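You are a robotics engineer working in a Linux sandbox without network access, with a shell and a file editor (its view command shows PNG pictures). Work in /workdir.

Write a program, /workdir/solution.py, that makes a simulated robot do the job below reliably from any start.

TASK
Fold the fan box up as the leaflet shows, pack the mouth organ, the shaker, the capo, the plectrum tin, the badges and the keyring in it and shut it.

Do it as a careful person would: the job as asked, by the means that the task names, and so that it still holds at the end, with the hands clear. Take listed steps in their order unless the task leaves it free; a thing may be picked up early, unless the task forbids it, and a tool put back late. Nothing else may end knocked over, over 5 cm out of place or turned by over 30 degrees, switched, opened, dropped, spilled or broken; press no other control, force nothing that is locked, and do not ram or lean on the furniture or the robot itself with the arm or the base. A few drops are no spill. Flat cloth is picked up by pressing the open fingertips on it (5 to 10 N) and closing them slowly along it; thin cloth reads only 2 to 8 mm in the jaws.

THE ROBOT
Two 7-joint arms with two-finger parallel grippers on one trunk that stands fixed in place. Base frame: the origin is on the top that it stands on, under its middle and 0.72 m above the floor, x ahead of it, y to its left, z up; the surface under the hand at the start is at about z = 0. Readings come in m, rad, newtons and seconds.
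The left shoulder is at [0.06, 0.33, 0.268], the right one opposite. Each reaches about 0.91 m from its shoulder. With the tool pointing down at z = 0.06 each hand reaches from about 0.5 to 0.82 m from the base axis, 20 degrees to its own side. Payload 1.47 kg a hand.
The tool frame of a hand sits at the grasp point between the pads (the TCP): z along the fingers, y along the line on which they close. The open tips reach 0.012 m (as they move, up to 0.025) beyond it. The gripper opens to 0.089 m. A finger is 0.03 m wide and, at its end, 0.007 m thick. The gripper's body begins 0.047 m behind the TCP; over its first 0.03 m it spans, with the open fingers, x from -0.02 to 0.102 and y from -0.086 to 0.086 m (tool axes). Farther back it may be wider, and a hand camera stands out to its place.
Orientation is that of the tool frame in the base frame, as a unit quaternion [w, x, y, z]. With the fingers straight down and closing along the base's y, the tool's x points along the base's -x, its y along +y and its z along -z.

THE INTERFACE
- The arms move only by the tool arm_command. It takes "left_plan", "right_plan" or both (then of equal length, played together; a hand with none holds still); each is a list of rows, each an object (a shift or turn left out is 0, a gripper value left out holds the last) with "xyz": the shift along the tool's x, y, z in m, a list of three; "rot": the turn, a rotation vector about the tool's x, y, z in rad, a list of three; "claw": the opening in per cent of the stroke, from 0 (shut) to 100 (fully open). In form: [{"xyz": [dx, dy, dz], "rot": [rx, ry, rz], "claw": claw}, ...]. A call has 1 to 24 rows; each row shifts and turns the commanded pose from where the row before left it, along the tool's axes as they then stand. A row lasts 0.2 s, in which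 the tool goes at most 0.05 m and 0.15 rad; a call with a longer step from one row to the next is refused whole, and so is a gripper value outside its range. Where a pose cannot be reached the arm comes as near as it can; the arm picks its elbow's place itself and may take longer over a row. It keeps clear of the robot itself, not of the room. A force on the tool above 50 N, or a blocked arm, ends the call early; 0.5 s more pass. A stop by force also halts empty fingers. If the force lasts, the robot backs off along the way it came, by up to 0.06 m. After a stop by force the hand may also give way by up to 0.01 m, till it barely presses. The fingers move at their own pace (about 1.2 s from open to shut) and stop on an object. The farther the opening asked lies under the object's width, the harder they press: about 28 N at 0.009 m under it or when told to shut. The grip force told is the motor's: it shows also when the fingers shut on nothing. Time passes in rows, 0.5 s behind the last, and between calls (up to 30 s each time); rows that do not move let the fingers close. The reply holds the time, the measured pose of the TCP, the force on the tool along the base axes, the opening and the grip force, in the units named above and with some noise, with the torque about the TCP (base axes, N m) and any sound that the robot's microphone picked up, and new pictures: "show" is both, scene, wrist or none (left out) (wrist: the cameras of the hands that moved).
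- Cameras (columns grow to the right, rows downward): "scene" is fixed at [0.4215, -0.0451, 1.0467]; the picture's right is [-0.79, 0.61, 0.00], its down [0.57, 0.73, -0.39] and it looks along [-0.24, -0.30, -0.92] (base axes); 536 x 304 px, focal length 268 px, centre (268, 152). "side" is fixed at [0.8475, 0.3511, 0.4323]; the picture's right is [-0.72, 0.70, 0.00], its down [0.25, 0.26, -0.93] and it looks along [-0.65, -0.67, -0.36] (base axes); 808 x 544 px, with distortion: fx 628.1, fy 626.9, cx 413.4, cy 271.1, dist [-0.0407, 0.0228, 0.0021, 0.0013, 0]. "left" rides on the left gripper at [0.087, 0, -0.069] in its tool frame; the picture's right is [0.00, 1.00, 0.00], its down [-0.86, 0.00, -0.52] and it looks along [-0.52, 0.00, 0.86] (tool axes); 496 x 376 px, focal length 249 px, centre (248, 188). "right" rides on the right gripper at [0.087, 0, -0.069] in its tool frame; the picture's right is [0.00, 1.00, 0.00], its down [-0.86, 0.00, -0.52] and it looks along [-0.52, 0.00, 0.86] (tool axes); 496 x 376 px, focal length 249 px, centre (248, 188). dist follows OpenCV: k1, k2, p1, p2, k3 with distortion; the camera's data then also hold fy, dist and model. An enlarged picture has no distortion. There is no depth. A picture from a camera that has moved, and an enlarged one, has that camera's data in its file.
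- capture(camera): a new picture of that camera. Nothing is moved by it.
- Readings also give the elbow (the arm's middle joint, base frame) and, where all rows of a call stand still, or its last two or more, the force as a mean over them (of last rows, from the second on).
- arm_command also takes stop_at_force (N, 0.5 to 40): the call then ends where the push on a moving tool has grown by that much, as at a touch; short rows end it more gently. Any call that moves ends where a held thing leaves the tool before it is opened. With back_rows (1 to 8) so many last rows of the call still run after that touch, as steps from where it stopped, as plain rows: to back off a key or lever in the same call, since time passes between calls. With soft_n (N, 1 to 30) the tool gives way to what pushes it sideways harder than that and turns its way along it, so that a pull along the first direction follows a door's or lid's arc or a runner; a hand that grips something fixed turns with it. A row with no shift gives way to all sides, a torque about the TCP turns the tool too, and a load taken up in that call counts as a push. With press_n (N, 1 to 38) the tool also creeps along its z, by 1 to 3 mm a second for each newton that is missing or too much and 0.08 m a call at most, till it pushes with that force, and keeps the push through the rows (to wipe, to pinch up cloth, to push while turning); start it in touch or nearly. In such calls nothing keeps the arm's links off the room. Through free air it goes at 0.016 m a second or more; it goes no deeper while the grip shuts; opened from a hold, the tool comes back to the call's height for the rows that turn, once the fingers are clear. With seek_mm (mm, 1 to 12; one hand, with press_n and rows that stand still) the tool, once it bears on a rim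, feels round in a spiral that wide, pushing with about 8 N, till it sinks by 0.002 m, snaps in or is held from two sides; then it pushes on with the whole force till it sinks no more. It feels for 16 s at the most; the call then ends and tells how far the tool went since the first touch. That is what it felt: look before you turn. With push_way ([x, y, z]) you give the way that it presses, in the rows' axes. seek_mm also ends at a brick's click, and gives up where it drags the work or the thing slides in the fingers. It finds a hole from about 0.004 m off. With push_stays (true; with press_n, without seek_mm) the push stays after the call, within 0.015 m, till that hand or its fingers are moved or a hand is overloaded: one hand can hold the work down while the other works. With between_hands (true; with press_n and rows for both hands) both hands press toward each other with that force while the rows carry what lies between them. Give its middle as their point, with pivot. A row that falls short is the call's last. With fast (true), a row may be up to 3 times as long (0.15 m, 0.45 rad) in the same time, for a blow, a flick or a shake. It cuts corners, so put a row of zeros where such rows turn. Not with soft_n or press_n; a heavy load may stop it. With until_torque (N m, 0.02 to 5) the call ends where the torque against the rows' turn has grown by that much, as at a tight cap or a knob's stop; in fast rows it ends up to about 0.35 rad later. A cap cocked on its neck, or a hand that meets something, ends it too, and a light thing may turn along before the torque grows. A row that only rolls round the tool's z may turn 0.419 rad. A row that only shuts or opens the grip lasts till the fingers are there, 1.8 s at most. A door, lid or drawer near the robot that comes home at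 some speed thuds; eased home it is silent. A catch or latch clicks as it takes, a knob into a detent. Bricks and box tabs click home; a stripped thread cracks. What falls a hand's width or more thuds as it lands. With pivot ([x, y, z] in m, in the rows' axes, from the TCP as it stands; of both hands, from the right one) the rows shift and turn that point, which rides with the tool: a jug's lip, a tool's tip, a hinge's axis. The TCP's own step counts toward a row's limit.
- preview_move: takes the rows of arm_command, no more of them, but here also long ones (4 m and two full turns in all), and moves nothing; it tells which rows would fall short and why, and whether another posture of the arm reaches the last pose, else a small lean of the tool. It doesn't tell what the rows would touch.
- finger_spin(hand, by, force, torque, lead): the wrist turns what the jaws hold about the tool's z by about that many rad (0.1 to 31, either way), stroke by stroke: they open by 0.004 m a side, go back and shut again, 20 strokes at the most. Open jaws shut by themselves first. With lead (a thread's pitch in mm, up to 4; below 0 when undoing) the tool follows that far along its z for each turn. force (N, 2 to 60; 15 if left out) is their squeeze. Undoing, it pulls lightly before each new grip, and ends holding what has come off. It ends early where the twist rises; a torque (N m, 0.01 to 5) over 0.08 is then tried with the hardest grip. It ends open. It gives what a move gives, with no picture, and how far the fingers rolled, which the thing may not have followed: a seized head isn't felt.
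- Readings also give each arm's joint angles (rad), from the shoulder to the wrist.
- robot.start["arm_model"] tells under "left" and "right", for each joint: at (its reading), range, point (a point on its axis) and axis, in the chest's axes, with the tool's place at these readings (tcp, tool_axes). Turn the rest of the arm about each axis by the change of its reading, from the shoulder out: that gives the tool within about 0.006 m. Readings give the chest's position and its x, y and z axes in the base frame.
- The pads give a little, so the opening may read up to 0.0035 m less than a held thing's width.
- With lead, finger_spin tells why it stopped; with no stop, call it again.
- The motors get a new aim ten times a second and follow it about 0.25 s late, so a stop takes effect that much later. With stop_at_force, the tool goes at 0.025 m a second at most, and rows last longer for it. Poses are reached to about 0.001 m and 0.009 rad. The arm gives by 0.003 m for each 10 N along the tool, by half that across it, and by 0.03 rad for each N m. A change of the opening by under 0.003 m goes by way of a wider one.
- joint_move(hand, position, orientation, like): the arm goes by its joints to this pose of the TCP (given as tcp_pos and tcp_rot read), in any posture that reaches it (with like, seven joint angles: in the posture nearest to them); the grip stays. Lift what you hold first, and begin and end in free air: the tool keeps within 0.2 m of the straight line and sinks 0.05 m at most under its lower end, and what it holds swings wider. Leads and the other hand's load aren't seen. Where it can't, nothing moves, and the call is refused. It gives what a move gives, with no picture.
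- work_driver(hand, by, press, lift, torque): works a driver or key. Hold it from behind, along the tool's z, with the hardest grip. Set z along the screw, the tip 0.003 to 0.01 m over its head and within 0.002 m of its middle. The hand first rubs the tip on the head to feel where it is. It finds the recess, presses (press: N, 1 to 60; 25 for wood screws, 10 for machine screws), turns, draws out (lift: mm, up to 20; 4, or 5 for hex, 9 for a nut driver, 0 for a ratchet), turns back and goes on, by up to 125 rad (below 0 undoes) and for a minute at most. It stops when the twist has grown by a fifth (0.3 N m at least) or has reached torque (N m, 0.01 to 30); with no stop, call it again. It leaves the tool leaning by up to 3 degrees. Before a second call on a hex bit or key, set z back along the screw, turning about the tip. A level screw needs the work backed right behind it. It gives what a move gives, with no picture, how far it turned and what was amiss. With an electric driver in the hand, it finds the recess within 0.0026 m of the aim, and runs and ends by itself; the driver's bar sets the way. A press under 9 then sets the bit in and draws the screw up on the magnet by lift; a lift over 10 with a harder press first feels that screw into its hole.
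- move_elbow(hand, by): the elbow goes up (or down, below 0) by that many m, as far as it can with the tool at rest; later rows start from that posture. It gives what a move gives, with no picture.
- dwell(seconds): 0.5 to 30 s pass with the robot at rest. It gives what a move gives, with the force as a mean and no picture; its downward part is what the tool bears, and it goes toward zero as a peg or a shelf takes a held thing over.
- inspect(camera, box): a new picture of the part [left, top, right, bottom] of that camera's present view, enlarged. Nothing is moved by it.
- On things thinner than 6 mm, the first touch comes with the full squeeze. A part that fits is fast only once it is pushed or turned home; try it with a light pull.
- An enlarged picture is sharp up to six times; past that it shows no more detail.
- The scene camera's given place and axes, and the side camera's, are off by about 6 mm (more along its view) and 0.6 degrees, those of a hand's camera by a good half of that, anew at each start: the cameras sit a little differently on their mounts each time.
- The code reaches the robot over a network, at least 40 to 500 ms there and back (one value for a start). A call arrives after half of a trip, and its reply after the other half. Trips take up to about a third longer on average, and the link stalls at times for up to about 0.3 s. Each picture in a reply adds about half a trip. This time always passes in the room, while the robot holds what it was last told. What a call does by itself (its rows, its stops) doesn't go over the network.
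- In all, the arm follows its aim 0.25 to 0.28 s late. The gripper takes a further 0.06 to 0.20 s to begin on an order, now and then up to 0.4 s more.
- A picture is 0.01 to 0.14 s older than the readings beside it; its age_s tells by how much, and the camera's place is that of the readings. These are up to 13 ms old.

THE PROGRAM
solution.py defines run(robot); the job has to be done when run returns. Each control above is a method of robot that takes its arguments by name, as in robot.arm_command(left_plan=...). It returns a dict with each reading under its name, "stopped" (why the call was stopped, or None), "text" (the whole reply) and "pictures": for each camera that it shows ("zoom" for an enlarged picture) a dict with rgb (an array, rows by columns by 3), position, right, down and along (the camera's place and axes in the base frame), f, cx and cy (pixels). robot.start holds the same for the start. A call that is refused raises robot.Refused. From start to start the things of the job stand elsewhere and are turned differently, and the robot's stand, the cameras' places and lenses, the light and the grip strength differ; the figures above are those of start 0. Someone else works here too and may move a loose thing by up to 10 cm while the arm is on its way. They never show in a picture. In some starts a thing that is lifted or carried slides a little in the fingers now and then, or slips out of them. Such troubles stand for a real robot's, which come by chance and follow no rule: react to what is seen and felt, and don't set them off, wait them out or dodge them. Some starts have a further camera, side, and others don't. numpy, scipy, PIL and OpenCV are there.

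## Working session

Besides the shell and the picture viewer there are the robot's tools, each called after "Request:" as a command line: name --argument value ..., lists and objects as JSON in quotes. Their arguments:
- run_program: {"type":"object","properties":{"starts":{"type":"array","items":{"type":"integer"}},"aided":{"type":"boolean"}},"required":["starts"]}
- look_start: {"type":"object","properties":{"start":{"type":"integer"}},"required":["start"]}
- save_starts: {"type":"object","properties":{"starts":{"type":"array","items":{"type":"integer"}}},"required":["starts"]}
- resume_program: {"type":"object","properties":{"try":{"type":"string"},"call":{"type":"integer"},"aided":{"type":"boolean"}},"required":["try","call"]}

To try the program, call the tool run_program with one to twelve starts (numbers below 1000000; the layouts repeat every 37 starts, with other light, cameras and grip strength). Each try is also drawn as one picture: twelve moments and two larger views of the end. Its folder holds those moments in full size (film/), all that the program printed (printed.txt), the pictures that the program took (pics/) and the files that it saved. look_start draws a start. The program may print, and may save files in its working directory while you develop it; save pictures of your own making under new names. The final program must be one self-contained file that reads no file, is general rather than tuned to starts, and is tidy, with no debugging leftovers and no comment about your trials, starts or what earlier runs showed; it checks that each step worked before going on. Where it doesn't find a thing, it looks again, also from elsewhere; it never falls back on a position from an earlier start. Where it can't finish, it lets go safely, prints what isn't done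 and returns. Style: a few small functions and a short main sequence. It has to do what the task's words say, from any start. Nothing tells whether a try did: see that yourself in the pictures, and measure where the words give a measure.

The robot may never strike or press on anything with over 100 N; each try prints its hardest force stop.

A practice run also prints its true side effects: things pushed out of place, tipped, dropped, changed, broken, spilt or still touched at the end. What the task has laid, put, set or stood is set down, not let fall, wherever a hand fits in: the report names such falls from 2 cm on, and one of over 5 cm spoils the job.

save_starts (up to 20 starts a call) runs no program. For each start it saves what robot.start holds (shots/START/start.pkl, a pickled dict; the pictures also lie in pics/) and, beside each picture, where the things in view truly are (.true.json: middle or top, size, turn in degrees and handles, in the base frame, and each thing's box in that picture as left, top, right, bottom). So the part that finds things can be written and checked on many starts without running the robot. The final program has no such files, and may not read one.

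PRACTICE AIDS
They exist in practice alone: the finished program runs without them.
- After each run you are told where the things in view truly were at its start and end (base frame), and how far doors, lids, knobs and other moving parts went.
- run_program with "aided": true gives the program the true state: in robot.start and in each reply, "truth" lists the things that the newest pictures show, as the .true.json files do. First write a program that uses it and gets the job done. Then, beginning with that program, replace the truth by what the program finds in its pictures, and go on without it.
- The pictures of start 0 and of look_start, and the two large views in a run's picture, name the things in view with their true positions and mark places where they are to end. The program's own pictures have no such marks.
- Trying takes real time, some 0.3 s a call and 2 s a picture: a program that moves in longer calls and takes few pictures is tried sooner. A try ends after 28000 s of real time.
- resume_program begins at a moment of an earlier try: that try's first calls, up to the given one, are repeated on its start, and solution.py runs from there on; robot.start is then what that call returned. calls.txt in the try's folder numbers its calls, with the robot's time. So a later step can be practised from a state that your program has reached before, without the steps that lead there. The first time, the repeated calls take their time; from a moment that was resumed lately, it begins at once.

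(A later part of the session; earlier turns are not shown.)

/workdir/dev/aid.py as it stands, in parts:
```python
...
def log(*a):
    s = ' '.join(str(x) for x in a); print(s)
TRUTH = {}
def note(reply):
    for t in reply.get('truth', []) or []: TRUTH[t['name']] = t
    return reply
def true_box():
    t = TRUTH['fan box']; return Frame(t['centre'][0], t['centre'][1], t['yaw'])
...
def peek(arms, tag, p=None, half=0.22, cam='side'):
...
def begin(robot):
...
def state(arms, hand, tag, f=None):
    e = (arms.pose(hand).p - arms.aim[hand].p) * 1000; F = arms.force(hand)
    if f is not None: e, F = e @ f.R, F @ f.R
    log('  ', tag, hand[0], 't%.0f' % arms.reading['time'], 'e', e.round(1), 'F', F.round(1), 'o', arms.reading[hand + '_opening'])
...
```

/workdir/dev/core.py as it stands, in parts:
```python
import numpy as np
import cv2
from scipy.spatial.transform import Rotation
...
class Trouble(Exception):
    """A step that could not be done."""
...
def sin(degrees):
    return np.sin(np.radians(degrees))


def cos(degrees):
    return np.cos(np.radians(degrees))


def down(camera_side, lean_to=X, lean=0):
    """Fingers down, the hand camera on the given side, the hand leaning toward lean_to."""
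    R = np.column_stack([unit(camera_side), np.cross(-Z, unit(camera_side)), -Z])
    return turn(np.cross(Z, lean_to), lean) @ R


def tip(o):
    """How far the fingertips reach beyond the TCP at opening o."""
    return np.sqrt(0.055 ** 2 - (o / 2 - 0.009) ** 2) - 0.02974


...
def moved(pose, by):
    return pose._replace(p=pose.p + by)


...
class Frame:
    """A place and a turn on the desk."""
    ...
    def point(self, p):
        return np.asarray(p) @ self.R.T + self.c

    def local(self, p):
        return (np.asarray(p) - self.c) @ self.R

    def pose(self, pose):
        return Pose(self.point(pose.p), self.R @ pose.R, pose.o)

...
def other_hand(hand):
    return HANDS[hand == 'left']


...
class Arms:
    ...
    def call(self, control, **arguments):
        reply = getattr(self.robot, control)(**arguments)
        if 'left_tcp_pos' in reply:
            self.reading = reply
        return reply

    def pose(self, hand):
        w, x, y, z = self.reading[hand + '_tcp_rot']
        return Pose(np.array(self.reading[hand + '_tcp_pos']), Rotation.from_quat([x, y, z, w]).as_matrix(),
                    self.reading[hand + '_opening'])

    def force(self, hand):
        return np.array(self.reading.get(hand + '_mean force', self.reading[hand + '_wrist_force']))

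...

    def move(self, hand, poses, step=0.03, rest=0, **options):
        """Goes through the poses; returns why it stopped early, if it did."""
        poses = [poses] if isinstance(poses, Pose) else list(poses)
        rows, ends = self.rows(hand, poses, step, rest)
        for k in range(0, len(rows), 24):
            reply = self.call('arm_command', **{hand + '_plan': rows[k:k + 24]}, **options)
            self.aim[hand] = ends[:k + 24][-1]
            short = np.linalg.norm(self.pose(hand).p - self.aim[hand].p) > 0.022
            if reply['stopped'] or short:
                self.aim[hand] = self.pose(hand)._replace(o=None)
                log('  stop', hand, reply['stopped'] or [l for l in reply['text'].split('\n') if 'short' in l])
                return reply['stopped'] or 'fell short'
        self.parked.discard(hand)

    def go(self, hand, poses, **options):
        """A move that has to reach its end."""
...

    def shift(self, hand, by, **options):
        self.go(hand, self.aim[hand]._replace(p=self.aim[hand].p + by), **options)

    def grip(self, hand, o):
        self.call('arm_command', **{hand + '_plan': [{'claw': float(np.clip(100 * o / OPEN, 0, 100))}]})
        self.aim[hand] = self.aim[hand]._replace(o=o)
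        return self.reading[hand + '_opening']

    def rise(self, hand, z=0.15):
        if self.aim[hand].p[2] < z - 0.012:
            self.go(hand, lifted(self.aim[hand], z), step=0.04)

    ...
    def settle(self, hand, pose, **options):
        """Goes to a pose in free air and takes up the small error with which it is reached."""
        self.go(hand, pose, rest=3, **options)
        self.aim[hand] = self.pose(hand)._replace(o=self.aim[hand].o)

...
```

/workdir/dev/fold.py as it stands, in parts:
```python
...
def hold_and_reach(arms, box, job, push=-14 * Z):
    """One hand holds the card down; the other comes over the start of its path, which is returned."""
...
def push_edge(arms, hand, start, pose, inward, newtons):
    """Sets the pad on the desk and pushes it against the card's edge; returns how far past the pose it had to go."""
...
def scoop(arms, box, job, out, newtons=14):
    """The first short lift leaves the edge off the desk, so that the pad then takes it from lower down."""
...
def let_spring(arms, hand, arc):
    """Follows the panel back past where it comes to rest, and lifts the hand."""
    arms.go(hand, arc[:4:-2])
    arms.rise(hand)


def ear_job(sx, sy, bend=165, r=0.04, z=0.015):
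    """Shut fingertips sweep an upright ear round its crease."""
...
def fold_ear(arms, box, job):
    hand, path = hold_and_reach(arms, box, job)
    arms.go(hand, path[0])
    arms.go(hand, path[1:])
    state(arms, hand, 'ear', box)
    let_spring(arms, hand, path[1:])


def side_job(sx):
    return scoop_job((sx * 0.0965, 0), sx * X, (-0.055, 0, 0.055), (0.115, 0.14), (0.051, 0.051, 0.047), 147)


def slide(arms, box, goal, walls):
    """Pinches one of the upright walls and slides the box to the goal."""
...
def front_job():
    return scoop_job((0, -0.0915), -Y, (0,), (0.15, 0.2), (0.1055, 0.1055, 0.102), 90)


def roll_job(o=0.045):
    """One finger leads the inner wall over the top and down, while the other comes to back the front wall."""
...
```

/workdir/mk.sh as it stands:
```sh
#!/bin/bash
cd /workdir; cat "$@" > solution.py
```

```bash
cd /workdir && cat dev/fold.py && cat dev/aid.py dev/e12.py dev/e13.py dev/e14.py
```

```text
# ---------------------------------------------------------------- folding

CARD = 0.003
Job = namedtuple('Job', 'paths holds costs')


def holds(points, away):
    """Poses of shut fingertips on the card at the points, leaning roughly away from the work."""
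    leans = [(away, 12), (away, 30)] + [(turn(Z, a) @ away, 30) for a in (-90, -45, 45, 90)]
    return [tips_at(np.r_[point[:2], CARD], down(turn(Z, a) @ X, *lean))
            for point in points for a in (0, 90, 180, 270) for lean in leans]


def tilt(pose):
    return 1 + pose.R[2, 2]


def outline(path):
    """The few poses by which a path is judged."""
    return [lifted(path[0])] + [path[k] for k in np.linspace(0, len(path) - 1, 4).astype(int)]


def plan_job(arms, box, job):
    costs = job.costs + 0.03 * np.add.outer([tilt(path[0]) for path in job.paths], [tilt(pose) for pose in job.holds])
    return arms.planner.together([[box.pose(pose) for pose in outline(path)] for path in job.paths],
                                 [[box.pose(lifted(pose)), box.pose(pose)] for pose in job.holds], costs)


def hold_and_reach(arms, box, job, push=-14 * Z):
    """One hand holds the card down; the other comes over the start of its path, which is returned."""
    work, hold = plan_job(arms, box, job)
    log('  plan', work.hand, work.index, hold.index, 'room %.3f' % work.room)
    if work.room < 0:
        raise Trouble('out of reach')
    for hand in HANDS:
        arms.rise(hand)
    if arms.in_way(hold.hand, hold.q):
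        arms.park(work.hand)
    pose = box.pose(job.holds[hold.index])
    arms.over(hold, pose)
    arms.press(hold.hand, pose, box.R @ push)
    now = arms.pose(hold.hand)
    log('   holder moved', (1000 * (now.p + now.R[:, 2] * tip(0) - pose.p - pose.R[:, 2] * tip(0))).round(1), arms.force(hold.hand))
    path = [box.pose(pose) for pose in job.paths[work.index]]
    arms.over(work, path[0])
    return work.hand, path


def scoop_job(hinge, out, along, inside, radii, bend, o=0.05):
    """A pad meets the edge of a flat panel, lifts it by friction and leads it round its crease.
    radii: the pad's distance from the crease at 0, 45 and 80 degrees; the first is the panel's width."""
    def path(start, R):
        def at(r, angle=0, z=0.0):
            return tips_at(start + out * r * cos(angle) + Z * (r * sin(angle) + z), R, o, out)
        arc = [at(np.interp(a, [0, 45, 80], radii) - 0.008, a, np.interp(a, [90, 150], [0, 0.002]))
               for a in np.r_[np.arange(0, bend - 4, 8), bend]]
        return [at(radii[0] + 0.009, z=0.006), at(radii[0] + 0.009)] + arc
    side = np.cross(Z, out)
    starts = [np.r_[hinge, 0] + side * s for s in along]
    paths = [path(start, turn(out, slant) @ down(camera * side, out, 6))
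             for start in starts for camera in (1, -1) for slant in (0, -25, 25)]
    poses = holds([start - out * d for start in starts for d in inside], -out)
    in_line = np.equal.outer(np.arange(len(paths)) * len(starts) // len(paths), np.arange(len(poses)) * len(starts) // len(poses))
    return Job(paths, poses, np.where(in_line, 0, np.inf))


def push_edge(arms, hand, start, pose, inward, newtons):
    """Sets the pad on the desk and pushes it against the card's edge; returns how far past the pose it had to go."""
    idle, extra, sink = arms.force(hand), 0.0, 0.0025
    arms.go(hand, moved(start, -sink * Z), step=0.002, rest=2)
    state(arms, hand, 'desk')
    if arms.pose(hand).p[2] < start.p[2] - 0.0015:
        sink = 0.0005
        arms.go(hand, moved(start, -sink * Z))
    sink += 0.0002 * newtons * max(0, inward @ arms.to_shoulder(hand))
    for _ in range(4):
        arms.go(hand, moved(pose, inward * extra - sink * Z), step=0.004, rest=2)
        state(arms, hand, 'push')
        missing = newtons + (arms.force(hand) - idle) @ inward
        if missing < 2:
            break
        extra += min(missing / 1500, 0.005)
    return extra if missing < newtons / 2 else None


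def scoop(arms, box, job, out, newtons=14):
    """The first short lift leaves the edge off the desk, so that the pad then takes it from lower down."""
    hand, path = hold_and_reach(arms, box, job, newtons * (0.4 * out - 2.3 * Z))
    inward = box.R @ -out
    for _ in range(3):
        arms.settle(hand, path[0])
        idle = arms.force(hand)
        extra = push_edge(arms, hand, path[1], path[2], inward, newtons)
        if extra is None:
            arms.shift(hand, 0.01 * Z)
            continue
        log('   extra %.1f mm' % (1000 * extra))
        arc = [moved(pose, inward * extra) for pose in path[2:]]
        arms.go(hand, arc[1:5] + [moved(arc[4], -0.025 * inward), path[1]], step=0.008)
        arc = [moved(pose, inward * (extra - 0.003)) for pose in path[2:]]
        arms.go(hand, arc[0], step=0.005)
        arms.go(hand, arc[1:], rest=3)
        state(arms, hand, 'bent', box)
        if np.linalg.norm(arms.force(hand) - idle) > 1.2:
            return hand, arc
        arms.go(hand, arc[::-3][:-1] + [moved(path[0], 0.02 * Z)])
    raise Trouble('the pad slips off the edge of the card')


def let_spring(arms, hand, arc):
    """Follows the panel back past where it comes to rest, and lifts the hand."""
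    arms.go(hand, arc[:4:-2])
    arms.rise(hand)


def ear_job(sx, sy, bend=165, r=0.04, z=0.015):
    """Shut fingertips sweep an upright ear round its crease."""
    def at(R, angle, off=0.0):
        along, across = sy * Y * cos(angle) - sx * X * sin(angle), -sx * X * cos(angle) - sy * Y * sin(angle)
        thick = abs(across @ R[:, 0]) * 0.015 + abs(across @ R[:, 1]) * 0.008 + max(0, -across @ R[:, 2]) * 0.035
        return tips_at(np.array([sx * 0.0965, sy * 0.088, z]) + along * r - across * (thick + CARD / 2 + off), R)
    turns = [down(turn(Z, a) @ X, *lean) for a in (0, 90, 180, 270)
             for lean in [(X, 0)] + [(turn(Z, b) @ X, 20) for b in (0, 90, 180, 270)]]
    paths = [[at(R, 0, 0.032)] + [at(R, angle) for angle in np.linspace(0, bend, 17)] for R in turns]
    points = [(-sx * x, -sy * y) for x in (-0.03, 0.03) for y in (0.03, 0.115)]
    return Job(paths, holds(points, unit([-0.5 * sx, -sy, 0])), 0)


def fold_ear(arms, box, job):
    hand, path = hold_and_reach(arms, box, job)
    arms.go(hand, path[0])
    arms.go(hand, path[1:])
    state(arms, hand, 'ear', box)
    let_spring(arms, hand, path[1:])


def side_job(sx):
    return scoop_job((sx * 0.0965, 0), sx * X, (-0.055, 0, 0.055), (0.115, 0.14), (0.051, 0.051, 0.047), 147)


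def slide(arms, box, goal, walls):
    """Pinches one of the upright walls and slides the box to the goal."""
    turned = (goal.yaw - box.yaw + 180) % 360 - 180
    way = [Frame(*(box.c + (goal.c - box.c) * t)[:2], box.yaw + turned * t) for t in np.linspace(0, 1, 13)]
    grips = [Pose(np.r_[point, 0.043], turn(out, slant) @ down(camera * np.cross(Z, out)), 0.05)
             for point, out in walls for camera in (1, -1) for slant in (0, -20, 20)]
    paths = [[frame.pose(grip) for frame in way] for grip in grips]
    plan = arms.planner.alone([outline(path) for path in paths], 0.03 * np.array([tilt(grip) for grip in grips]))
    log('  slide', plan.hand, plan.index, 'room %.3f' % plan.room)
    hand, path = plan.hand, paths[plan.index]
    arms.park(other_hand(hand))
    arms.over(plan, path[0])
    arms.go(hand, path[0])
    arms.grip(hand, 0)
    state(arms, hand, 'pinched', box)
    arms.go(hand, [pose._replace(o=0) for pose in path[1:]])
    state(arms, hand, 'slid', goal)
    arms.grip(hand, 0.05)
    arms.rise(hand)


def front_job():
    return scoop_job((0, -0.0915), -Y, (0,), (0.15, 0.2), (0.1055, 0.1055, 0.102), 90)


def roll_job(o=0.045):
    """One finger leads the inner wall over the top and down, while the other comes to back the front wall."""
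    way = [(-0.205, 0.05, 20), (-0.154, 0.064, 20), (-0.136, 0.078, 20), (-0.114, 0.087, 20), (-0.092, 0.089, 20),
           (-0.07, 0.085, 20), (-0.056, 0.071, 20), (-0.05, 0.055, 20), (-0.05, 0.04, 10), (-0.05, 0.022, 0)]

    def at(y, z, R):
        return Pose(np.array([0, y, z]) - R @ [0, np.sign(R[1, 1]) * o / 2, tip(o)], R, o)
    paths = [[at(y, z, down(camera * X, -Y, lean)) for y, z, lean in way] for camera in (1, -1)]
    return Job(paths, holds([(0, 0.06), (0, 0.115)], Y), 0)
from PIL import Image
np.set_printoptions(suppress=True, precision=4, linewidth=200)
_LOG = []
def log(*a):
    s = ' '.join(str(x) for x in a); print(s)
TRUTH = {}
def note(reply):
    for t in reply.get('truth', []) or []: TRUTH[t['name']] = t
    return reply
def true_box():
    t = TRUTH['fan box']; return Frame(t['centre'][0], t['centre'][1], t['yaw'])
def true_frame(arms):
    """truth frame with the yaw refined from the pivots"""
    TRUTH.clear(); note(arms.call('capture', camera='scene'))
    f = true_box(); loc = {'right side': (0.0965, 0), 'left side': (-0.0965, 0), 'front wall': (0, -0.0915), 'back wall': (0, 0.0915)}
    return f
def angles():
    return {k[8:]: t['now'] for k, t in TRUTH.items() if k.startswith('fan box ') and abs(t.get('now', 0)) > 0.4}
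def peek(arms, tag, p=None, half=0.22, cam='side'):
    TRUTH.clear(); c = SIDE.get(cam)
    if p is None or c is None:
        r = note(arms.call('capture', camera=cam)); pic = r['pictures'][cam]
    else:
        d = np.array(p) - c['position']; z = d @ c['along']
        u, v = c['cx'] + c['f'] * (d @ c['right']) / z, c['cy'] + c['f'] * (d @ c['down']) / z
        r = c['f'] * half / z; H, W = c['rgb'].shape[:2]
        r = note(arms.call('inspect', camera=cam, box=[int(max(0, u - r)), int(max(0, v - r * H / W)), int(min(W, u + r)), int(min(H, v + r * H / W))])); pic = r['pictures']['zoom']
    Image.fromarray(pic['rgb']).save('%04d_%s.png' % (arms.reading['time'], tag))
    t = TRUTH.get('fan box', {})
    log('  ', tag, t.get('centre'), t.get('yaw'), t.get('tilt'), angles())
SIDE = {}
def begin(robot):
    if 'arm_model' not in robot.start:
        if 'left_tcp_pos' not in robot.start: robot.start.update(robot.dwell(seconds=0.5))
        robot.start['arm_model'] = MODEL; robot.start.setdefault('pictures', {})
    arms = Arms(robot); note(robot.start)
    for cam in ('side', 'scene'):
        try: SIDE[cam] = robot.start['pictures'].get(cam) or note(arms.call('capture', camera=cam))['pictures'][cam]
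        except robot.Refused: pass
    return arms
def state(arms, hand, tag, f=None):
    e = (arms.pose(hand).p - arms.aim[hand].p) * 1000; F = arms.force(hand)
    if f is not None: e, F = e @ f.R, F @ f.R
    log('  ', tag, hand[0], 't%.0f' % arms.reading['time'], 'e', e.round(1), 'F', F.round(1), 'o', arms.reading[hand + '_opening'])
MODEL = {'left': {'at': [0.4468, 0.19722, 0.30578, 1.58162, -0.06021, 1.372, -2.38272], 'range': [[-3.05433, 3.05433], [-2.02458, 2.05949], [-3.05433, 3.05433], [-0.05236, 3.15905], [-3.05433, 3.05433], [-1.65806, 3.10669], [-3.05433, 3.05433]], 'point': [[0.06, 0.33, 0.0], [0.06, 0.33, 0.0], [0.1118, 0.3052, 0.2874], [0.1492, 0.2697, 0.2775], [0.4072, 0.0316, 0.2858], [0.4072, 0.0316, 0.2858], [0.4623, -0.0207, 0.1888]], 'axis': [[0.0, 0.0, -1.0], [0.432, 0.9019, 0.0], [-0.1767, 0.0846, -0.9806], [0.6782, 0.7325, -0.059], [-0.7114, 0.6745, 0.1974], [0.688, 0.7257, 0.0], [0.0, 0.0, 1.0]], 'slides': [False, False, False, False, False, False, False], 'tcp': [0.4623, -0.0207, 0.039], 'tool_axes': [[-1.0, 0.0, 0.0], [0.0, 1.0, 0.0], [0.0, 0.0, -1.0]]}, 'right': {'at': [-1.56137, -0.25499, 0.0103, 2.19091, 0.00279, 1.20567, 1.58912], 'range': [[-3.05433, 3.05433], [-2.02458, 2.05949], [-3.05433, 3.05433], [-0.05236, 3.15905], [-3.05433, 3.05433], [-1.65806, 3.10669], [-3.05433, 3.05433]], 'point': [[0.06, -0.33, 0.0], [0.06, -0.33, 0.0], [0.0593, -0.2561, 0.2836], [0.0603, -0.3069, 0.2968], [0.0669, -0.6544, 0.2469], [0.0669, -0.6544, 0.2469], [0.0683, -0.7304, 0.1498]], 'axis': [[0.0, 0.0, 1.0], [1.0, 0.0093, 0.0], [-0.0024, 0.2521, 0.9677], [0.9998, 0.0193, -0.0026], [0.0171, -0.9339, -0.3572], [0.9998, 0.0184, 0.0], [0.0, 0.0001, -1.0]], 'slides': [False, False, False, False, False, False, False], 'tcp': [0.0683, -0.7304, 0.0], 'tool_axes':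 [[-1.0, -0.0001, 0.0], [0.0, 1.0, 0.0001], [0.0, 0.0001, -1.0]]}}
def run(robot):
    arms = begin(robot); box = true_box()
    let_spring(arms, *scoop(arms, box, side_job(1), X))
    peek(arms, 'side', box.c); box = true_box()
    slide(arms, box, Frame(0.345, 0.165, 12), [((0.0965, y), X) for y in (-0.05, 0.05)])
    peek(arms, 'slid', box.c); box = true_box()
    let_spring(arms, *scoop(arms, box, side_job(-1), -X))
    peek(arms, 'side', box.c); box = true_box()
    for sy in (-1, 1):
        for sx in (1, -1):
            fold_ear(arms, box, ear_job(sx, sy))
            peek(arms, 'ear', box.c); box = true_box()
    job = scoop_job((0, -0.0915), -Y, (0,), (0.15, 0.2), (0.1055, 0.095, 0.085), 60)
    hand, arc = scoop(arms, box, job, -Y, 8)
    peek(arms, 'front', box.c)
    let_spring(arms, hand, arc)
    peek(arms, 'front', box.c)
def resync(arms):
    for h in HANDS:
        arms.aim[h] = arms.aim[h]._replace(o=None)
        if arms.aim[h].p[2] < 0.1:
            arms.move(h, lifted(arms.aim[h])); arms.aim[h] = arms.pose(h)._replace(o=None)
    peek(arms, 'a', cam='scene'); return true_box()
def run(robot):
    arms = begin(robot); box = resync(arms)
    hand, arc = scoop(arms, box, front_job(), -Y, 8)
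    F = box.point([0, -0.09, 0.04])
    peek(arms, 'front', F, 0.16)
    let_spring(arms, hand, arc)
    peek(arms, 'front', F, 0.16); box = true_box()
    hand, path = hold_and_reach(arms, box, roll_job())
    arms.go(hand, path[0])
    for a, b in ((1, 5), (5, 7), (7, 8), (8, 9), (9, 10)):
        arms.go(hand, path[a:b], step=0.01, rest=2); state(arms, hand, 'roll', box); peek(arms, 'roll', F, 0.16)
    arms.rise(other_hand(hand))
    arms.grip(hand, 0); state(arms, hand, 'pinch', box); log(arms.reading['text'][-400:]); peek(arms, 'pinch', F, 0.16)
    arms.grip(hand, 0.03); arms.rise(hand); peek(arms, 'free', F, 0.16)
```

Request:
resume_program --try "runs/026_start17" --call 93 --aided true

```text
start 17: the program crashed; ended at 250 s after 29 calls; force stops 0; side effects: fan box roll is still touched; fan box back is still touched; picture: runs/027_start17/film.png
truly, at the start (base frame, m): fan box middle [0.275, 0.207, 0.002], turned 6.0 degrees; mouth organ middle [0.392, -0.1, 0.019], turned 180.0 degrees; fan box inside top [0.274, 0.208, 0.003], turned 6.0 degrees; shaker middle [0.386, -0.26, 0.018], turned -179.0 degrees; capo middle [0.389, -0.18, 0.017], turned 176.0 degrees; plectrum tin middle [0.282, -0.096, 0.016], turned 175.0 degrees; badges middle [0.276, -0.256, 0.017], turned 178.0 degrees; keyring middle [0.279, -0.176, 0.018], turned -178.0 degrees; fan box right front ear middle [0.408, 0.102, 0.002], turned to -0.0 degrees (shut 90.0, open 0.0); fan box inner wall middle [0.292, 0.033, 0.002], turned to 0.0 degrees (shut 90.0, open 0.0); fan box wall top middle [0.289, 0.061, 0.002], turned to -0.0 degrees (shut 90.0, open 0.0); fan box right side middle [0.396, 0.219, 0.002], turned to 0.0 degrees (shut 90.0, open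 0.0); fan box front wall middle [0.286, 0.09, 0.002], turned to -0.0 degrees (shut 90.0, open 0.0); gift board middle [0.344, -0.179, 0.004], turned 178.0 degrees; fan box right back ear middle [0.384, 0.335, 0.002], turned to 0.0 degrees (shut 90.0, open 0.0); fan box left front ear middle [0.165, 0.078, 0.002], turned to -0.0 degrees (shut 90.0, open 0.0)
truly, at the end (base frame, m): fan box middle [0.341, 0.165, 0.002], turned 10.0 degrees; mouth organ middle [0.392, -0.101, 0.019], turned 180.0 degrees; fan box inside top [0.341, 0.167, 0.003], turned 10.0 degrees; shaker middle [0.386, -0.26, 0.018], turned -179.0 degrees; capo middle [0.389, -0.18, 0.017], turned 176.0 degrees; badges middle [0.276, -0.256, 0.017], turned 178.0 degrees; keyring middle [0.279, -0.176, 0.018], turned -178.0 degrees; fan box inner wall middle [0.373, -0.006, 0.009], turned to 0.7 degrees (shut 90.0, open 0.0); fan box back wall middle [0.32, 0.28, 0.002], turned to -0.0 degrees (shut 90.0, open 0.0); fan box wall top middle [0.368, 0.021, 0.005], turned to 4.9 degrees (shut 90.0, open 0.0); fan box front wall middle [0.362, 0.05, 0.003], turned to 3.2 degrees (shut 90.0, open 0.0); fan box right back ear middle [0.401, 0.27, 0.035], turned to 80.8 degrees (shut 90.0, open 0.0); fan box right front ear middle [0.434, 0.087, 0.035], turned to 80.0 degrees (shut 90.0, open 0.0); fan box lid middle [0.299, 0.39, 0.002], turned to -0.0 degrees (shut 90.0, open 0.0); fan box left back ear middle [0.2, 0.257, 0.003], turned to 1.3 degrees (shut 90.0, open 0.0); fan box right side middle [0.444, 0.184, 0.026], turned to 71.1 degrees (shut 90.0, open 0.0)
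truly, parts that move: fan box right front ear turns from 90 (shut) to 0 (open) degrees: -0 at the start, -5 to 156.1 on the way, 80 at the end; fan box inner wall turns from 90 (shut) to 0 (open) degrees: 0 at the start, -1.6 to 6.7 on the way, 0.7 at the end; fan box wall top turns from 90 (shut) to 0 (open) degrees: -0 at the start, -0.7 to 13 on the way, 4.9 at the end; fan box right side turns from 90 (shut) to 0 (open) degrees: 0 at the start, 0 to 137.3 on the way, 71.1 at the end; fan box front wall turns from 90 (shut) to 0 (open) degrees: -0 at the start, -0.3 to 79.2 on the way, 3.2 at the end; fan box right back ear turns from 90 (shut) to 0 (open) degrees: 0 at the start, -5 to 157.1 on the way, 80.8 at the end; fan box left front ear turns from 90 (shut) to 0 (open) degrees: -0 at the start, -0 to 0.1 on the way, 0.1 at the end; fan box right lid wing turns from 90 (shut) to 0 (open) degrees: 0 at the start, 0 to 0.1 on the way, 0.1 at the end
   a [0.344, 0.162, 0.002] 12.0 0 {'right side': 67.7, 'right back ear': 80.7, 'right front ear': 80.1, 'left side': 1.9}
  plan right 0 26 room 0.069
    press [-5.4 -1.   4. ]
    press [ 0.4 -1.  -3.7]
   holder moved [-0.6 -0.6 -0.3] [-0.09  2.12 14.38]
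   desk r t212 e [0.9 0.3 1.9] F [-1.3 -1.8  7.8] o 0.0509
   push r t214 e [ 3.5 -5.8  1.3] F [  0.3 -13.4  13. ] o 0.0547
   extra 0.0 mm
   bent r t224 e [-0.8  0.1 -1.4] F [ 0.2  0.  -0.1] o 0.0504
   desk r t229 e [ 0.4 -0.1  2.6] F [0.7 0.4 3.4] o 0.0504
   push r t231 e [ 0.8 -5.   1.7] F [ 1.  -7.8  6.7] o 0.0524
   extra 0.0 mm
   bent r t240 e [-1.2  0.5  0.2] F [ 0.2 -1.3  0.4] o 0.0507
   desk r t246 e [-0.5  0.1  2.1] F [-2.3 -1.2  7.6] o 0.0509
   push r t249 e [ 2.1 -4.5  1.5] F [ 0.7 -9.3 10. ] o 0.0524
   extra 0.0 mm
  stop right stopped in row 3 (right hand): the held thing left the tool; the commanded pose is now the measured one
Traceback (most recent call last):
  File "solution.py", line 582, in run
    hand, arc = scoop(arms, box, front_job(), -Y, 8)
                ~~~~~^^^^^^^^^^^^^^^^^^^^^^^^^^^^^^^
  File "solution.py", line 498, in scoop
    arms.go(hand, arc[1:5] + [moved(arc[4], -0.025 * inward), path[1]], step=0.008)
    ~~~~~~~^^^^^^^^^^^^^^^^^^^^^^^^^^^^^^^^^^^^^^^^^^^^^^^^^^^^^^^^^^^^^^^^^^^^^^^^
  File "solution.py", line 277, in go
    raise Trouble('the %s hand was stopped (%s)' % (hand, why))
<run_path>.Trouble: the right hand was stopped (stopped in row 3 (right hand): the held thing left the tool; the commanded pose is now the measured one)
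```

View /workdir/runs/027_start17/film.png

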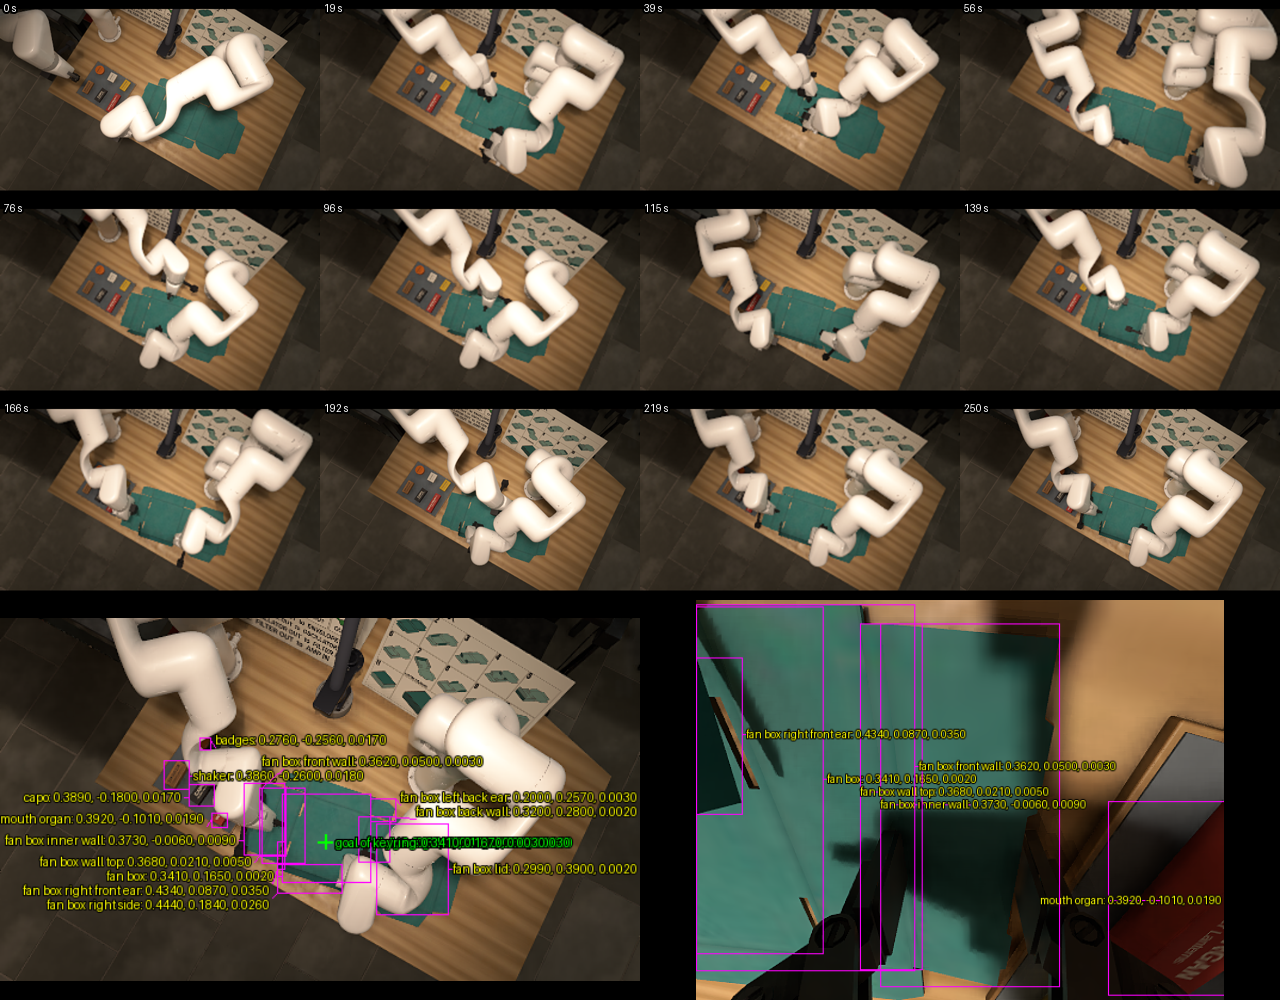

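```bash
cd /workdir && cat runs/026_start17/printed.txt | head -90; cut -c1-170 runs/026_start17/calls.txt | sed -n 1,100p
```

```text
  plan left 1 40 room 0.024
    press [  1.9  -1.8 -11.4]
    press [ 1.1 -5.5 -2.3]
   holder moved [-0.4 -1.1 -2. ] [-4.32 -6.02 29.63]
   desk l t24 e [2.3 0.2 2.1] F [-0.2 -1.3  3.9] o 0.05
   push l t26 e [6.2 1.5 4.5] F [3.6 0.1 6.1] o 0.0512
   push l t28 e [9.4 1.8 4.1] F [11.8  1.6  1.6] o 0.0529
   push l t30 e [10.3  2.1  4.1] F [14.4  1.2  0.2] o 0.0536
   extra 6.6 mm
   pre [0.274, 0.207, 0.002] 6.0 0 {'right side': 6.3}
   bent l t39 e [4.9 1.3 4.8] F [3.  1.7 7.7] o 0.051
   side [0.274, 0.207, 0.002] 6.0 0 {'right side': 72.2, 'right front ear': -0.7, 'right back ear': -0.7}
  slide right 0 room 0.077
   pinched r t54 e [-1.7  0.1  0.6] F [-0.3  0.2  0.8] o 0.0026
   slid r t57 e [-0.8 -0.1  0.5] F [-1.8 -0.   3.9] o 0.0026
   slid [0.343, 0.161, 0.002] 11.0 0 {'right side': 72.3, 'right front ear': -0.7, 'right back ear': -0.7}
  plan right 9 73 room 0.024
    press [-7.5  2.2 -2.6]
    press [-2.1 -2.3 -4.3]
   holder moved [-0.8  0.4 -0.7] [ 3.48 -1.23 27.55]
   desk r t84 e [-0.3  0.2  2.1] F [ 0.1 -2.   4.4] o 0.0502
   push r t86 e [-5.3  0.6  1.4] F [-8.9 -4.1  6.2] o 0.0529
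   push r t88 e [-7.7  0.3  1.2] F [-11.9  -4.2   6.6] o 0.0534
   extra 2.9 mm
   pre [0.344, 0.161, 0.002] 11.0 0 {'left side': 2.8, 'right side': 72.2, 'right back ear': -0.7, 'right front ear': -0.7}
   bent r t98 e [-2.8  0.8  2.2] F [-5.4 -1.5  6.1] o 0.0515
   side [0.344, 0.161, 0.002] 11.0 0 {'right side': 72.2, 'left side': 73.8, 'right back ear': -0.7, 'right front ear': -0.6, 'left back ear': -0.6}
  plan right 15 27 room 0.076
    press [ 0.4 -0.8 -5.2]
    press [-2.4 -1.   2.7]
   holder moved [ 0.   0.8 -2.8] [-2.14 -1.23 16.36]
   ear r t123 e [-1.   0.4  0.8] F [-1.6  0.4  0.3] o 0.0001
   ear [0.342, 0.162, 0.002] 11.0 0 {'right back ear': -0.6, 'right front ear': 81.0, 'left back ear': -0.6, 'right side': 65.8}
  plan right 15 90 room 0.060
    press [-3.4 -1.6  0.2]
   holder moved [-0.7  0.2 -1.3] [-2.96 -1.65 13.79]
   ear r t143 e [-0.5  0.2  1. ] F [ 0.8  0.7 -0.5] o 0.0001
   ear [0.346, 0.163, 0.002] 13.0 0 {'right back ear': -0.6, 'left front ear': 84.9, 'right side': 65.8, 'left back ear': -0.6}
  plan left 0 42 room 0.060
    press [-1.6 -2.6 -3.6]
    press [-1.3 -2.2 -0.2]
   holder moved [ 0.3 -0.2 -1.2] [-0.89 -2.02 13.72]
   ear l t165 e [-1.  -0.5 -0. ] F [-0.6 -0.7 -0.2] o 0.0001
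   ear [0.345, 0.163, 0.002] 13.0 0 {'right front ear': 80.9, 'left front ear': 84.9, 'right back ear': 81.1, 'right side': 68.1}
  plan right 14 53 room 0.007
    press [-1.1  1.5 -4.4]
    press [-1.9  0.2  0.8]
   holder moved [-0.4 -1.4 -1.4] [-2.13 -0.05 14.63]
  via park False
   ear r t193 e [-0.3  0.7  1.3] F [0.1 0.1 0.1] o 0.0001
   ear [0.345, 0.162, 0.002] 12.0 0 {'right side': 68.1, 'right front ear': 80.9, 'left back ear': 78.8, 'right back ear': 81.0, 'left front ear': 84.8}
  plan right 0 3 room 0.069
    press [-1.1 -0.8 -4.4]
   holder moved [ 0.2  0.6 -1.9] [-1.76  2.35 13.81]
   desk r t216 e [-0.2  0.2  1.9] F [-1.4 -1.1  5.9] o 0.0506
   push r t219 e [ 2.4 -6.4  1.6] F [  0.9 -11.6   8.2] o 0.0534
   extra 0.0 mm
   pre [0.344, 0.163, 0.002] 12.0 0 {'inner wall': 0.6, 'wall top': 0.5, 'right back ear': 81.0, 'left back ear': 78.8, 'right side': 68.1, 'right front ear': 80.8}
   bent r t228 e [-0.2 -2.1 -0.4] F [ 0.1 -2.9  0.5] o 0.0505
   front [0.344, 0.163, 0.002] 12.0 0 {'inner wall': 13.2, 'right back ear': 81.0, 'wall top': 60.2, 'front wall': 19.4, 'left back ear': 78.8, 'right front ear': 80.8, 'left front ear': 84.8}
   front [0.344, 0.163, 0.002] 12.0 0 {'right back ear': 81.0, 'left back ear': 78.8, 'right side': 68.1, 'inner wall': 1.3, 'left side': 57.9, 'wall top': 29.8, 'front wall': 6.4}
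1 2.4 s joint_move
2 4.6 s joint_move
3 6.7 s arm_command
4 8.9 s arm_command
5 12.0 s arm_command
6 13.6 s arm_command
7 18.7 s joint_move
8 20.2 s arm_command
9 22.4 s arm_command
10 24.3 s arm_command
11 26.3 s arm_command
12 28.3 s arm_command
13 29.5 s arm_command
14 32.2 s arm_command
15 32.3 s inspect
16 34.5 s arm_command
17 39.4 s arm_command
18 41.4 s arm_command
19 42.7 s arm_command
20 42.8 s inspect
21 44.9 s joint_move
22 46.5 s arm_command
23 48.6 s joint_move
24 50.4 s arm_command
25 51.9 s arm_command
26 53.5 s arm_command
27 56.6 s arm_command
28 59.0 s arm_command
29 60.5 s arm_command
30 60.6 s inspect
31 64.7 s joint_move
32 67.4 s joint_move
33 69.8 s arm_command
34 72.1 s arm_command
35 75.1 s arm_command
36 76.6 s arm_command
37 80.2 s joint_move
38 82.2 s arm_command
39 84.1 s arm_command
40 86.1 s arm_command
41 87.9 s arm_command
42 90.5 s arm_command
43 90.7 s inspect
44 92.6 s arm_command
45 98.0 s arm_command
46 100.0 s arm_command
47 101.3 s arm_command
48 101.4 s inspect
49 104.0 s arm_command
50 105.9 s joint_move
51 108.2 s arm_command
52 110.8 s arm_command
53 112.0 s arm_command
54 115.7 s joint_move
55 117.4 s arm_command
56 119.0 s arm_command
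57 123.2 s arm_command
58 125.1 s arm_command
59 126.3 s arm_command
60 126.5 s inspect
61 129.1 s arm_command
62 131.2 s joint_move
63 133.2 s arm_command
64 135.7 s arm_command
65 137.3 s joint_move
66 138.8 s arm_command
67 143.0 s arm_command
68 144.9 s arm_command
69 146.1 s arm_command
70 146.2 s inspect
71 148.9 s arm_command
72 150.2 s joint_move
73 152.2 s arm_command
74 154.9 s arm_command
75 156.2 s arm_command
76 159.0 s joint_move
77 160.5 s arm_command
78 164.7 s arm_command
79 166.6 s arm_command
80 167.8 s arm_command
81 168.0 s inspect
82 170.5 s arm_command
83 172.0 s joint_move
84 174.2 s arm_command
85 176.9 s arm_command
86 178.1 s arm_command
87 181.1 s joint_move
88 187.5 s joint_move
89 189.0 s arm_command
90 193.2 s arm_command
91 195.1 s arm_command
92 196.5 s arm_command
93 196.6 s inspect
94 198.9 s arm_command
95 200.9 s joint_move
96 203.9 s arm_command
97 206.6 s arm_command
98 210.6 s joint_move
99 212.2 s arm_command
100 214.3 s arm_command
```

```bash
cd /workdir && cat > dev/e15.py <<'EOF'
def ang(arms, name):
    TRUTH.clear(); note(arms.call('capture', camera='side'))
    t = TRUTH.get('fan box ' + name); b = TRUTH.get('fan box', {})
    return (t or {}).get('now'), b.get('centre')
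def run(robot):
    arms = begin(robot); box = true_box(); out = X; newtons = 14
    job = side_job(1)
    hand, path = hold_and_reach(arms, box, job, newtons * (0.4 * out - 2.3 * Z))
    inward = box.R @ -out
    arms.settle(hand, path[0]); idle = arms.force(hand); log('idle', idle, path[0].R.round(2))
    extra = push_edge(arms, hand, path[1], path[2], inward, newtons)
    p0 = moved(path[2], inward * extra); rr = 0.051 - 0.008 - extra
    for a in (0, 3, 6, 9, 12, 15, 18, 21, 24, 28, 32, 36, 40, 45):
        arms.go(hand, moved(p0, inward * rr * (1 - cos(a)) + Z * rr * sin(a)), rest=2)
        F = (arms.force(hand) - idle) @ box.R
        now = arms.pose(hand); t = box.local(now.p + now.R @ [0, np.sign(now.R[:, 1] @ box.R[:, 0]) * now.o / 2, tip(now.o)])
        th, c = ang(arms, 'right side')
        s = 'a %d F %s o %.4f corner %s th %s' % (a, F.round(1), now.o, (t * 1000).round(1), th)
        if th is not None:
            d = t - [0.0965, 0, 0.0015]
            s += ' N %.1f T %.1f radial %.1f normal %.1f' % (F[0] * cos(th) + F[2] * sin(th), F[0] * sin(th) - F[2] * cos(th), 1000 * (d[0] * cos(th) + d[2] * sin(th)), 1000 * (-d[0] * sin(th) + d[2] * cos(th)))
        log(s, c)
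EOF
./mk.sh dev/core.py dev/aid.py dev/fold.py dev/e15.py
```

```text
(no output)
```

Request:
run_program --starts '[17]' --aided true

```text
start 17: the program ran to its end; ended at 52 s after 41 calls; force stops 0; side effects: fan box is still touched; fan box right side is still touched; picture: runs/028_start17/film.png
truly, at the start (base frame, m): fan box middle [0.275, 0.207, 0.002], turned 6.0 degrees; mouth organ middle [0.392, -0.1, 0.019], turned 180.0 degrees; fan box inside top [0.274, 0.208, 0.003], turned 6.0 degrees; shaker middle [0.386, -0.26, 0.018], turned -179.0 degrees; capo middle [0.389, -0.18, 0.017], turned 176.0 degrees; plectrum tin middle [0.282, -0.096, 0.016], turned 175.0 degrees; badges middle [0.276, -0.256, 0.017], turned 178.0 degrees; keyring middle [0.279, -0.176, 0.018], turned -178.0 degrees; fan box right front ear middle [0.408, 0.102, 0.002], turned to -0.0 degrees (shut 90.0, open 0.0); fan box inner wall middle [0.292, 0.033, 0.002], turned to 0.0 degrees (shut 90.0, open 0.0); fan box wall top middle [0.289, 0.061, 0.002], turned to -0.0 degrees (shut 90.0, open 0.0); fan box right side middle [0.396, 0.219, 0.002], turned to 0.0 degrees (shut 90.0, open 0.0); fan box front wall middle [0.286, 0.09, 0.002], turned to -0.0 degrees (shut 90.0, open 0.0); gift board middle [0.344, -0.179, 0.004], turned 178.0 degrees; fan box right back ear middle [0.384, 0.335, 0.002], turned to 0.0 degrees (shut 90.0, open 0.0); fan box left front ear middle [0.165, 0.078, 0.002], turned to -0.0 degrees (shut 90.0, open 0.0)
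truly, at the end (base frame, m): fan box middle [0.274, 0.207, 0.002], turned 6.0 degrees; mouth organ middle [0.392, -0.1, 0.019], turned 180.0 degrees; fan box inside top [0.274, 0.209, 0.003], turned 6.0 degrees; shaker middle [0.386, -0.26, 0.018], turned -179.0 degrees; capo middle [0.389, -0.18, 0.017], turned 176.0 degrees; plectrum tin middle [0.282, -0.096, 0.016], turned 175.0 degrees; badges middle [0.276, -0.256, 0.017], turned 178.0 degrees; keyring middle [0.279, -0.176, 0.018], turned -178.0 degrees; fan box right side middle [0.39, 0.219, 0.017], turned to 38.3 degrees (shut 90.0, open 0.0); fan box front wall middle [0.285, 0.091, 0.002], turned to 0.0 degrees (shut 90.0, open 0.0); fan box right front ear middle [0.401, 0.102, 0.017], turned to 0.0 degrees (shut 90.0, open 0.0); fan box left front ear middle [0.164, 0.078, 0.002], turned to 0.0 degrees (shut 90.0, open 0.0); fan box wall top middle [0.288, 0.062, 0.002], turned to -0.0 degrees (shut 90.0, open 0.0); fan box left side middle [0.152, 0.195, 0.002], turned to 0.0 degrees (shut 90.0, open 0.0); fan box inner wall middle [0.291, 0.034, 0.002], turned to -0.0 degrees (shut 90.0, open 0.0); fan box right back ear middle [0.378, 0.335, 0.017], turned to 0.0 degrees (shut 90.0, open 0.0)
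truly, parts that move: fan box right front ear turns from 90 (shut) to 0 (open) degrees: -0 at the start, -0 to -0 on the way, 0 at the end; fan box inner wall turns from 90 (shut) to 0 (open) degrees: 0 at the start, 0 to 0 on the way, -0 at the end; fan box wall top turns from 90 (shut) to 0 (open) degrees: -0 at the start, -0 to -0 on the way, -0 at the end; fan box right side turns from 90 (shut) to 0 (open) degrees: 0 at the start, 0 to 38.3 on the way, 38.3 at the end; fan box front wall turns from 90 (shut) to 0 (open) degrees: -0 at the start, -0 to -0 on the way, 0 at the end; fan box right back ear turns from 90 (shut) to 0 (open) degrees: 0 at the start, 0 to 0 on the way, 0 at the end; fan box left front ear turns from 90 (shut) to 0 (open) degrees: -0 at the start, -0 to -0 on the way, 0 at the end; fan box right lid wing turns from 90 (shut) to 0 (open) degrees: 0 at the start, 0 to 0 on the way, 0 at the end
  plan left 1 40 room 0.024
    press [  3.   -1.9 -10.1]
    press [ 1.  -4.5 -1.5]
   holder moved [ 0.5 -0.3 -2.1] [-4.5  -4.97 30.55]
idle [ 0.22  0.04 -0.28] [[-0.09  0.99 -0.06]
 [ 0.9   0.06 -0.43]
 [-0.42 -0.09 -0.9 ]]
   desk l t26 e [1.8 0.4 2.3] F [-0.6 -1.7  3.3] o 0.05
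   push l t28 e [6.1 1.6 4.8] F [3.8 0.1 5.7] o 0.0514
   push l t30 e [9.6 1.5 4.4] F [11.5  1.5  1.4] o 0.0528
   push l t31 e [10.9  1.6  4.6] F [14.7  1.6 -0.3] o 0.0539
a 0 F [13.9 -0.5 -0.1] o 0.0539 corner [145.8 -54.2  12.3] th 6.1 N 13.8 T 1.6 radial 50.2 normal 5.5 [0.274, 0.207, 0.002]
a 3 F [13.7  0.9 -0.1] o 0.0531 corner [145.1 -54.2  13.3] th 7.8 N 13.6 T 2.0 radial 49.7 normal 5.1 [0.274, 0.207, 0.002]
a 6 F [13.2  1.4 -0.7] o 0.0531 corner [144.7 -54.   15.7] th 10.0 N 12.9 T 3.0 radial 50.0 normal 5.6 [0.274, 0.207, 0.002]
a 9 F [13.   0.9 -0.3] o 0.0531 corner [144.5 -54.1  17.6] th 12.2 N 12.7 T 3.0 radial 50.3 normal 5.6 [0.274, 0.207, 0.002]
a 12 F [13.1  1.4 -1.1] o 0.0531 corner [143.9 -53.8  18.8] th 13.7 N 12.5 T 4.1 radial 50.1 normal 5.6 [0.274, 0.207, 0.002]
a 15 F [12.8  1.1 -0.9] o 0.0531 corner [143.2 -53.9  20.6] th 16.1 N 12.1 T 4.4 radial 50.2 normal 5.4 [0.274, 0.207, 0.002]
a 18 F [12.7  0.2  0.1] o 0.0531 corner [142.8 -53.7  22.4] th 18.2 N 12.1 T 3.9 radial 50.5 normal 5.4 [0.274, 0.207, 0.002]
a 21 F [12.2  1.4  0. ] o 0.0531 corner [141.9 -53.7  24.9] th 21.1 N 11.4 T 4.4 radial 50.8 normal 5.5 [0.274, 0.207, 0.002]
a 24 F [12.1  1.2  0.6] o 0.0531 corner [141.  -53.7  26.4] th 23.1 N 11.3 T 4.2 radial 50.7 normal 5.5 [0.274, 0.207, 0.002]
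a 28 F [12.1  0.9  1.3] o 0.0531 corner [139.8 -53.8  28.9] th 26.0 N 11.5 T 4.2 radial 50.9 normal 5.7 [0.274, 0.207, 0.002]
a 32 F [12.2  0.6  1.2] o 0.0531 corner [138.8 -53.8  31. ] th 28.7 N 11.3 T 4.8 radial 51.2 normal 5.6 [0.274, 0.207, 0.002]
a 36 F [11.3  1.5  2. ] o 0.0531 corner [137.6 -53.5  32.8] th 31.3 N 10.7 T 4.2 radial 51.4 normal 5.4 [0.274, 0.207, 0.002]
a 40 F [10.7  1.4  2.3] o 0.0527 corner [135.6 -53.7  35.7] th 35.0 N 10.1 T 4.3 radial 51.6 normal 5.6 [0.274, 0.207, 0.002]
a 45 F [10.4  2.   3. ] o 0.0527 corner [133.9 -53.7  38.2] th 38.3 N 10.0 T 4.1 radial 52.1 normal 5.6 [0.274, 0.207, 0.002]
```

```bash
cd /workdir && python - <<'EOF'
import re
s=open('dev/core.py').read()
old=s[s.index("    def move(self, hand, poses"):s.index("    def shift(self")]
new='''    def move(self, hand, poses, step=0.03, rest=0, carrying=False, **options):
        """Goes through the poses; returns why it stopped early, if it did."""
        self.parked.discard(hand)
        rows, ends = self.rows(hand, [poses] if isinstance(poses, Pose) else poses, step, rest)
        while rows:
            reply = self.call('arm_command', **{hand + '_plan': rows[:24]}, **options)
            self.aim[hand], why = ends[:24][-1], reply['stopped']
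            if not why and np.linalg.norm(self.pose(hand).p - self.aim[hand].p) < 0.022:
                rows, ends = rows[24:], ends[24:]
                continue
            self.aim[hand] = self.pose(hand)._replace(o=None)
            log('  stop', hand, why or [l for l in reply['text'].split('\\n') if 'short' in l])
            if carrying or 'left the tool' not in (why or ''):
                return why or 'fell short'
            row = re.search(r'row (\\d+)', why)
            rows, ends = self.rows(hand, ends[int(row.group(1)) - 1 if row else len(ends[:24]) - 1:], step, 0)

    def go(self, hand, poses, **options):
        """A move that has to reach its end."""
        why = self.move(hand, poses, **options)
        if why:
            raise Trouble('the %s hand was stopped (%s)' % (hand, why))

'''
s=s.replace(old,new).replace("import numpy as np\n","import re\nimport numpy as np\n",1)
open('dev/core.py','w').write(s)
s=open('dev/fold.py').read()
old=s[s.index("def scoop(arms"):s.index("def let_spring")]
new='''def scoop(arms, box, job, out, newtons=17):
    """A first short lift leaves the edge off the desk, so that the pad then takes it from lower down."""
    hand, path = hold_and_reach(arms, box, job, newtons * (0.4 * out - 2.0 * Z))
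    inward = box.R @ -out
    for _ in range(5):
        arms.settle(hand, path[0])
        idle = arms.force(hand)
        extra = push_edge(arms, hand, path[1], path[2], inward, newtons)
        if extra is None:
            arms.shift(hand, 0.01 * Z)
            continue
        log('   extra %.1f mm' % (1000 * extra))
        arms.go(hand, [moved(pose, inward * extra) for pose in path[3:7]], step=0.008, rest=2)
        state(arms, hand, 'pre', box)
        lifting = (idle - arms.force(hand)) @ inward > newtons / 3
        arms.go(hand, [moved(path[6], -0.025 * inward), path[0]])
        if lifting:
            arc = [moved(pose, inward * (extra / 2 - 0.003)) for pose in path[2:]]
            arms.go(hand, [path[1], arc[0]], step=0.005)
            arms.go(hand, arc[1:], rest=3)
            state(arms, hand, 'bent', box)
            return hand, arc
    raise Trouble('the pad slips off the edge of the card')


'''
s=s.replace(old,new)
open('dev/fold.py','w').write(s)
EOF
cat > dev/e12.py <<'EOF'
def run(robot):
    arms = begin(robot); box = true_box()
    let_spring(arms, *scoop(arms, box, side_job(1), X))
    peek(arms, 'side', box.c); box = true_box()
    slide(arms, box, Frame(0.345, 0.165, 12), [((0.0965, y), X) for y in (-0.05, 0.05)])
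    peek(arms, 'slid', box.c); box = true_box()
    let_spring(arms, *scoop(arms, box, side_job(-1), -X))
    peek(arms, 'side', box.c); box = true_box()
    for sy in (-1, 1):
        for sx in (1, -1):
            fold_ear(arms, box, ear_job(sx, sy))
            peek(arms, 'ear', box.c); box = true_box()
    hand, arc = scoop(arms, box, front_job(), -Y, 8)
    F = box.point([0, -0.09, 0.04])
    peek(arms, 'front', F, 0.16)
    let_spring(arms, hand, arc)
    peek(arms, 'front', F, 0.16); box = true_box()
    hand, path = hold_and_reach(arms, box, roll_job())
    arms.go(hand, path[0])
    for a, b in ((1, 5), (5, 7), (7, 8), (8, 9), (9, 10)):
        arms.go(hand, path[a:b], step=0.01, rest=2); state(arms, hand, 'roll', box); peek(arms, 'roll', F, 0.16)
    arms.rise(other_hand(hand))
    arms.grip(hand, 0); state(arms, hand, 'pinch', box); log(arms.reading['text'][-400:]); peek(arms, 'pinch', F, 0.16)
    arms.grip(hand, 0.03); arms.rise(hand); peek(arms, 'free', F, 0.16)
EOF
./mk.sh dev/core.py dev/aid.py dev/fold.py dev/e12.py
```

```text
(no output)
```

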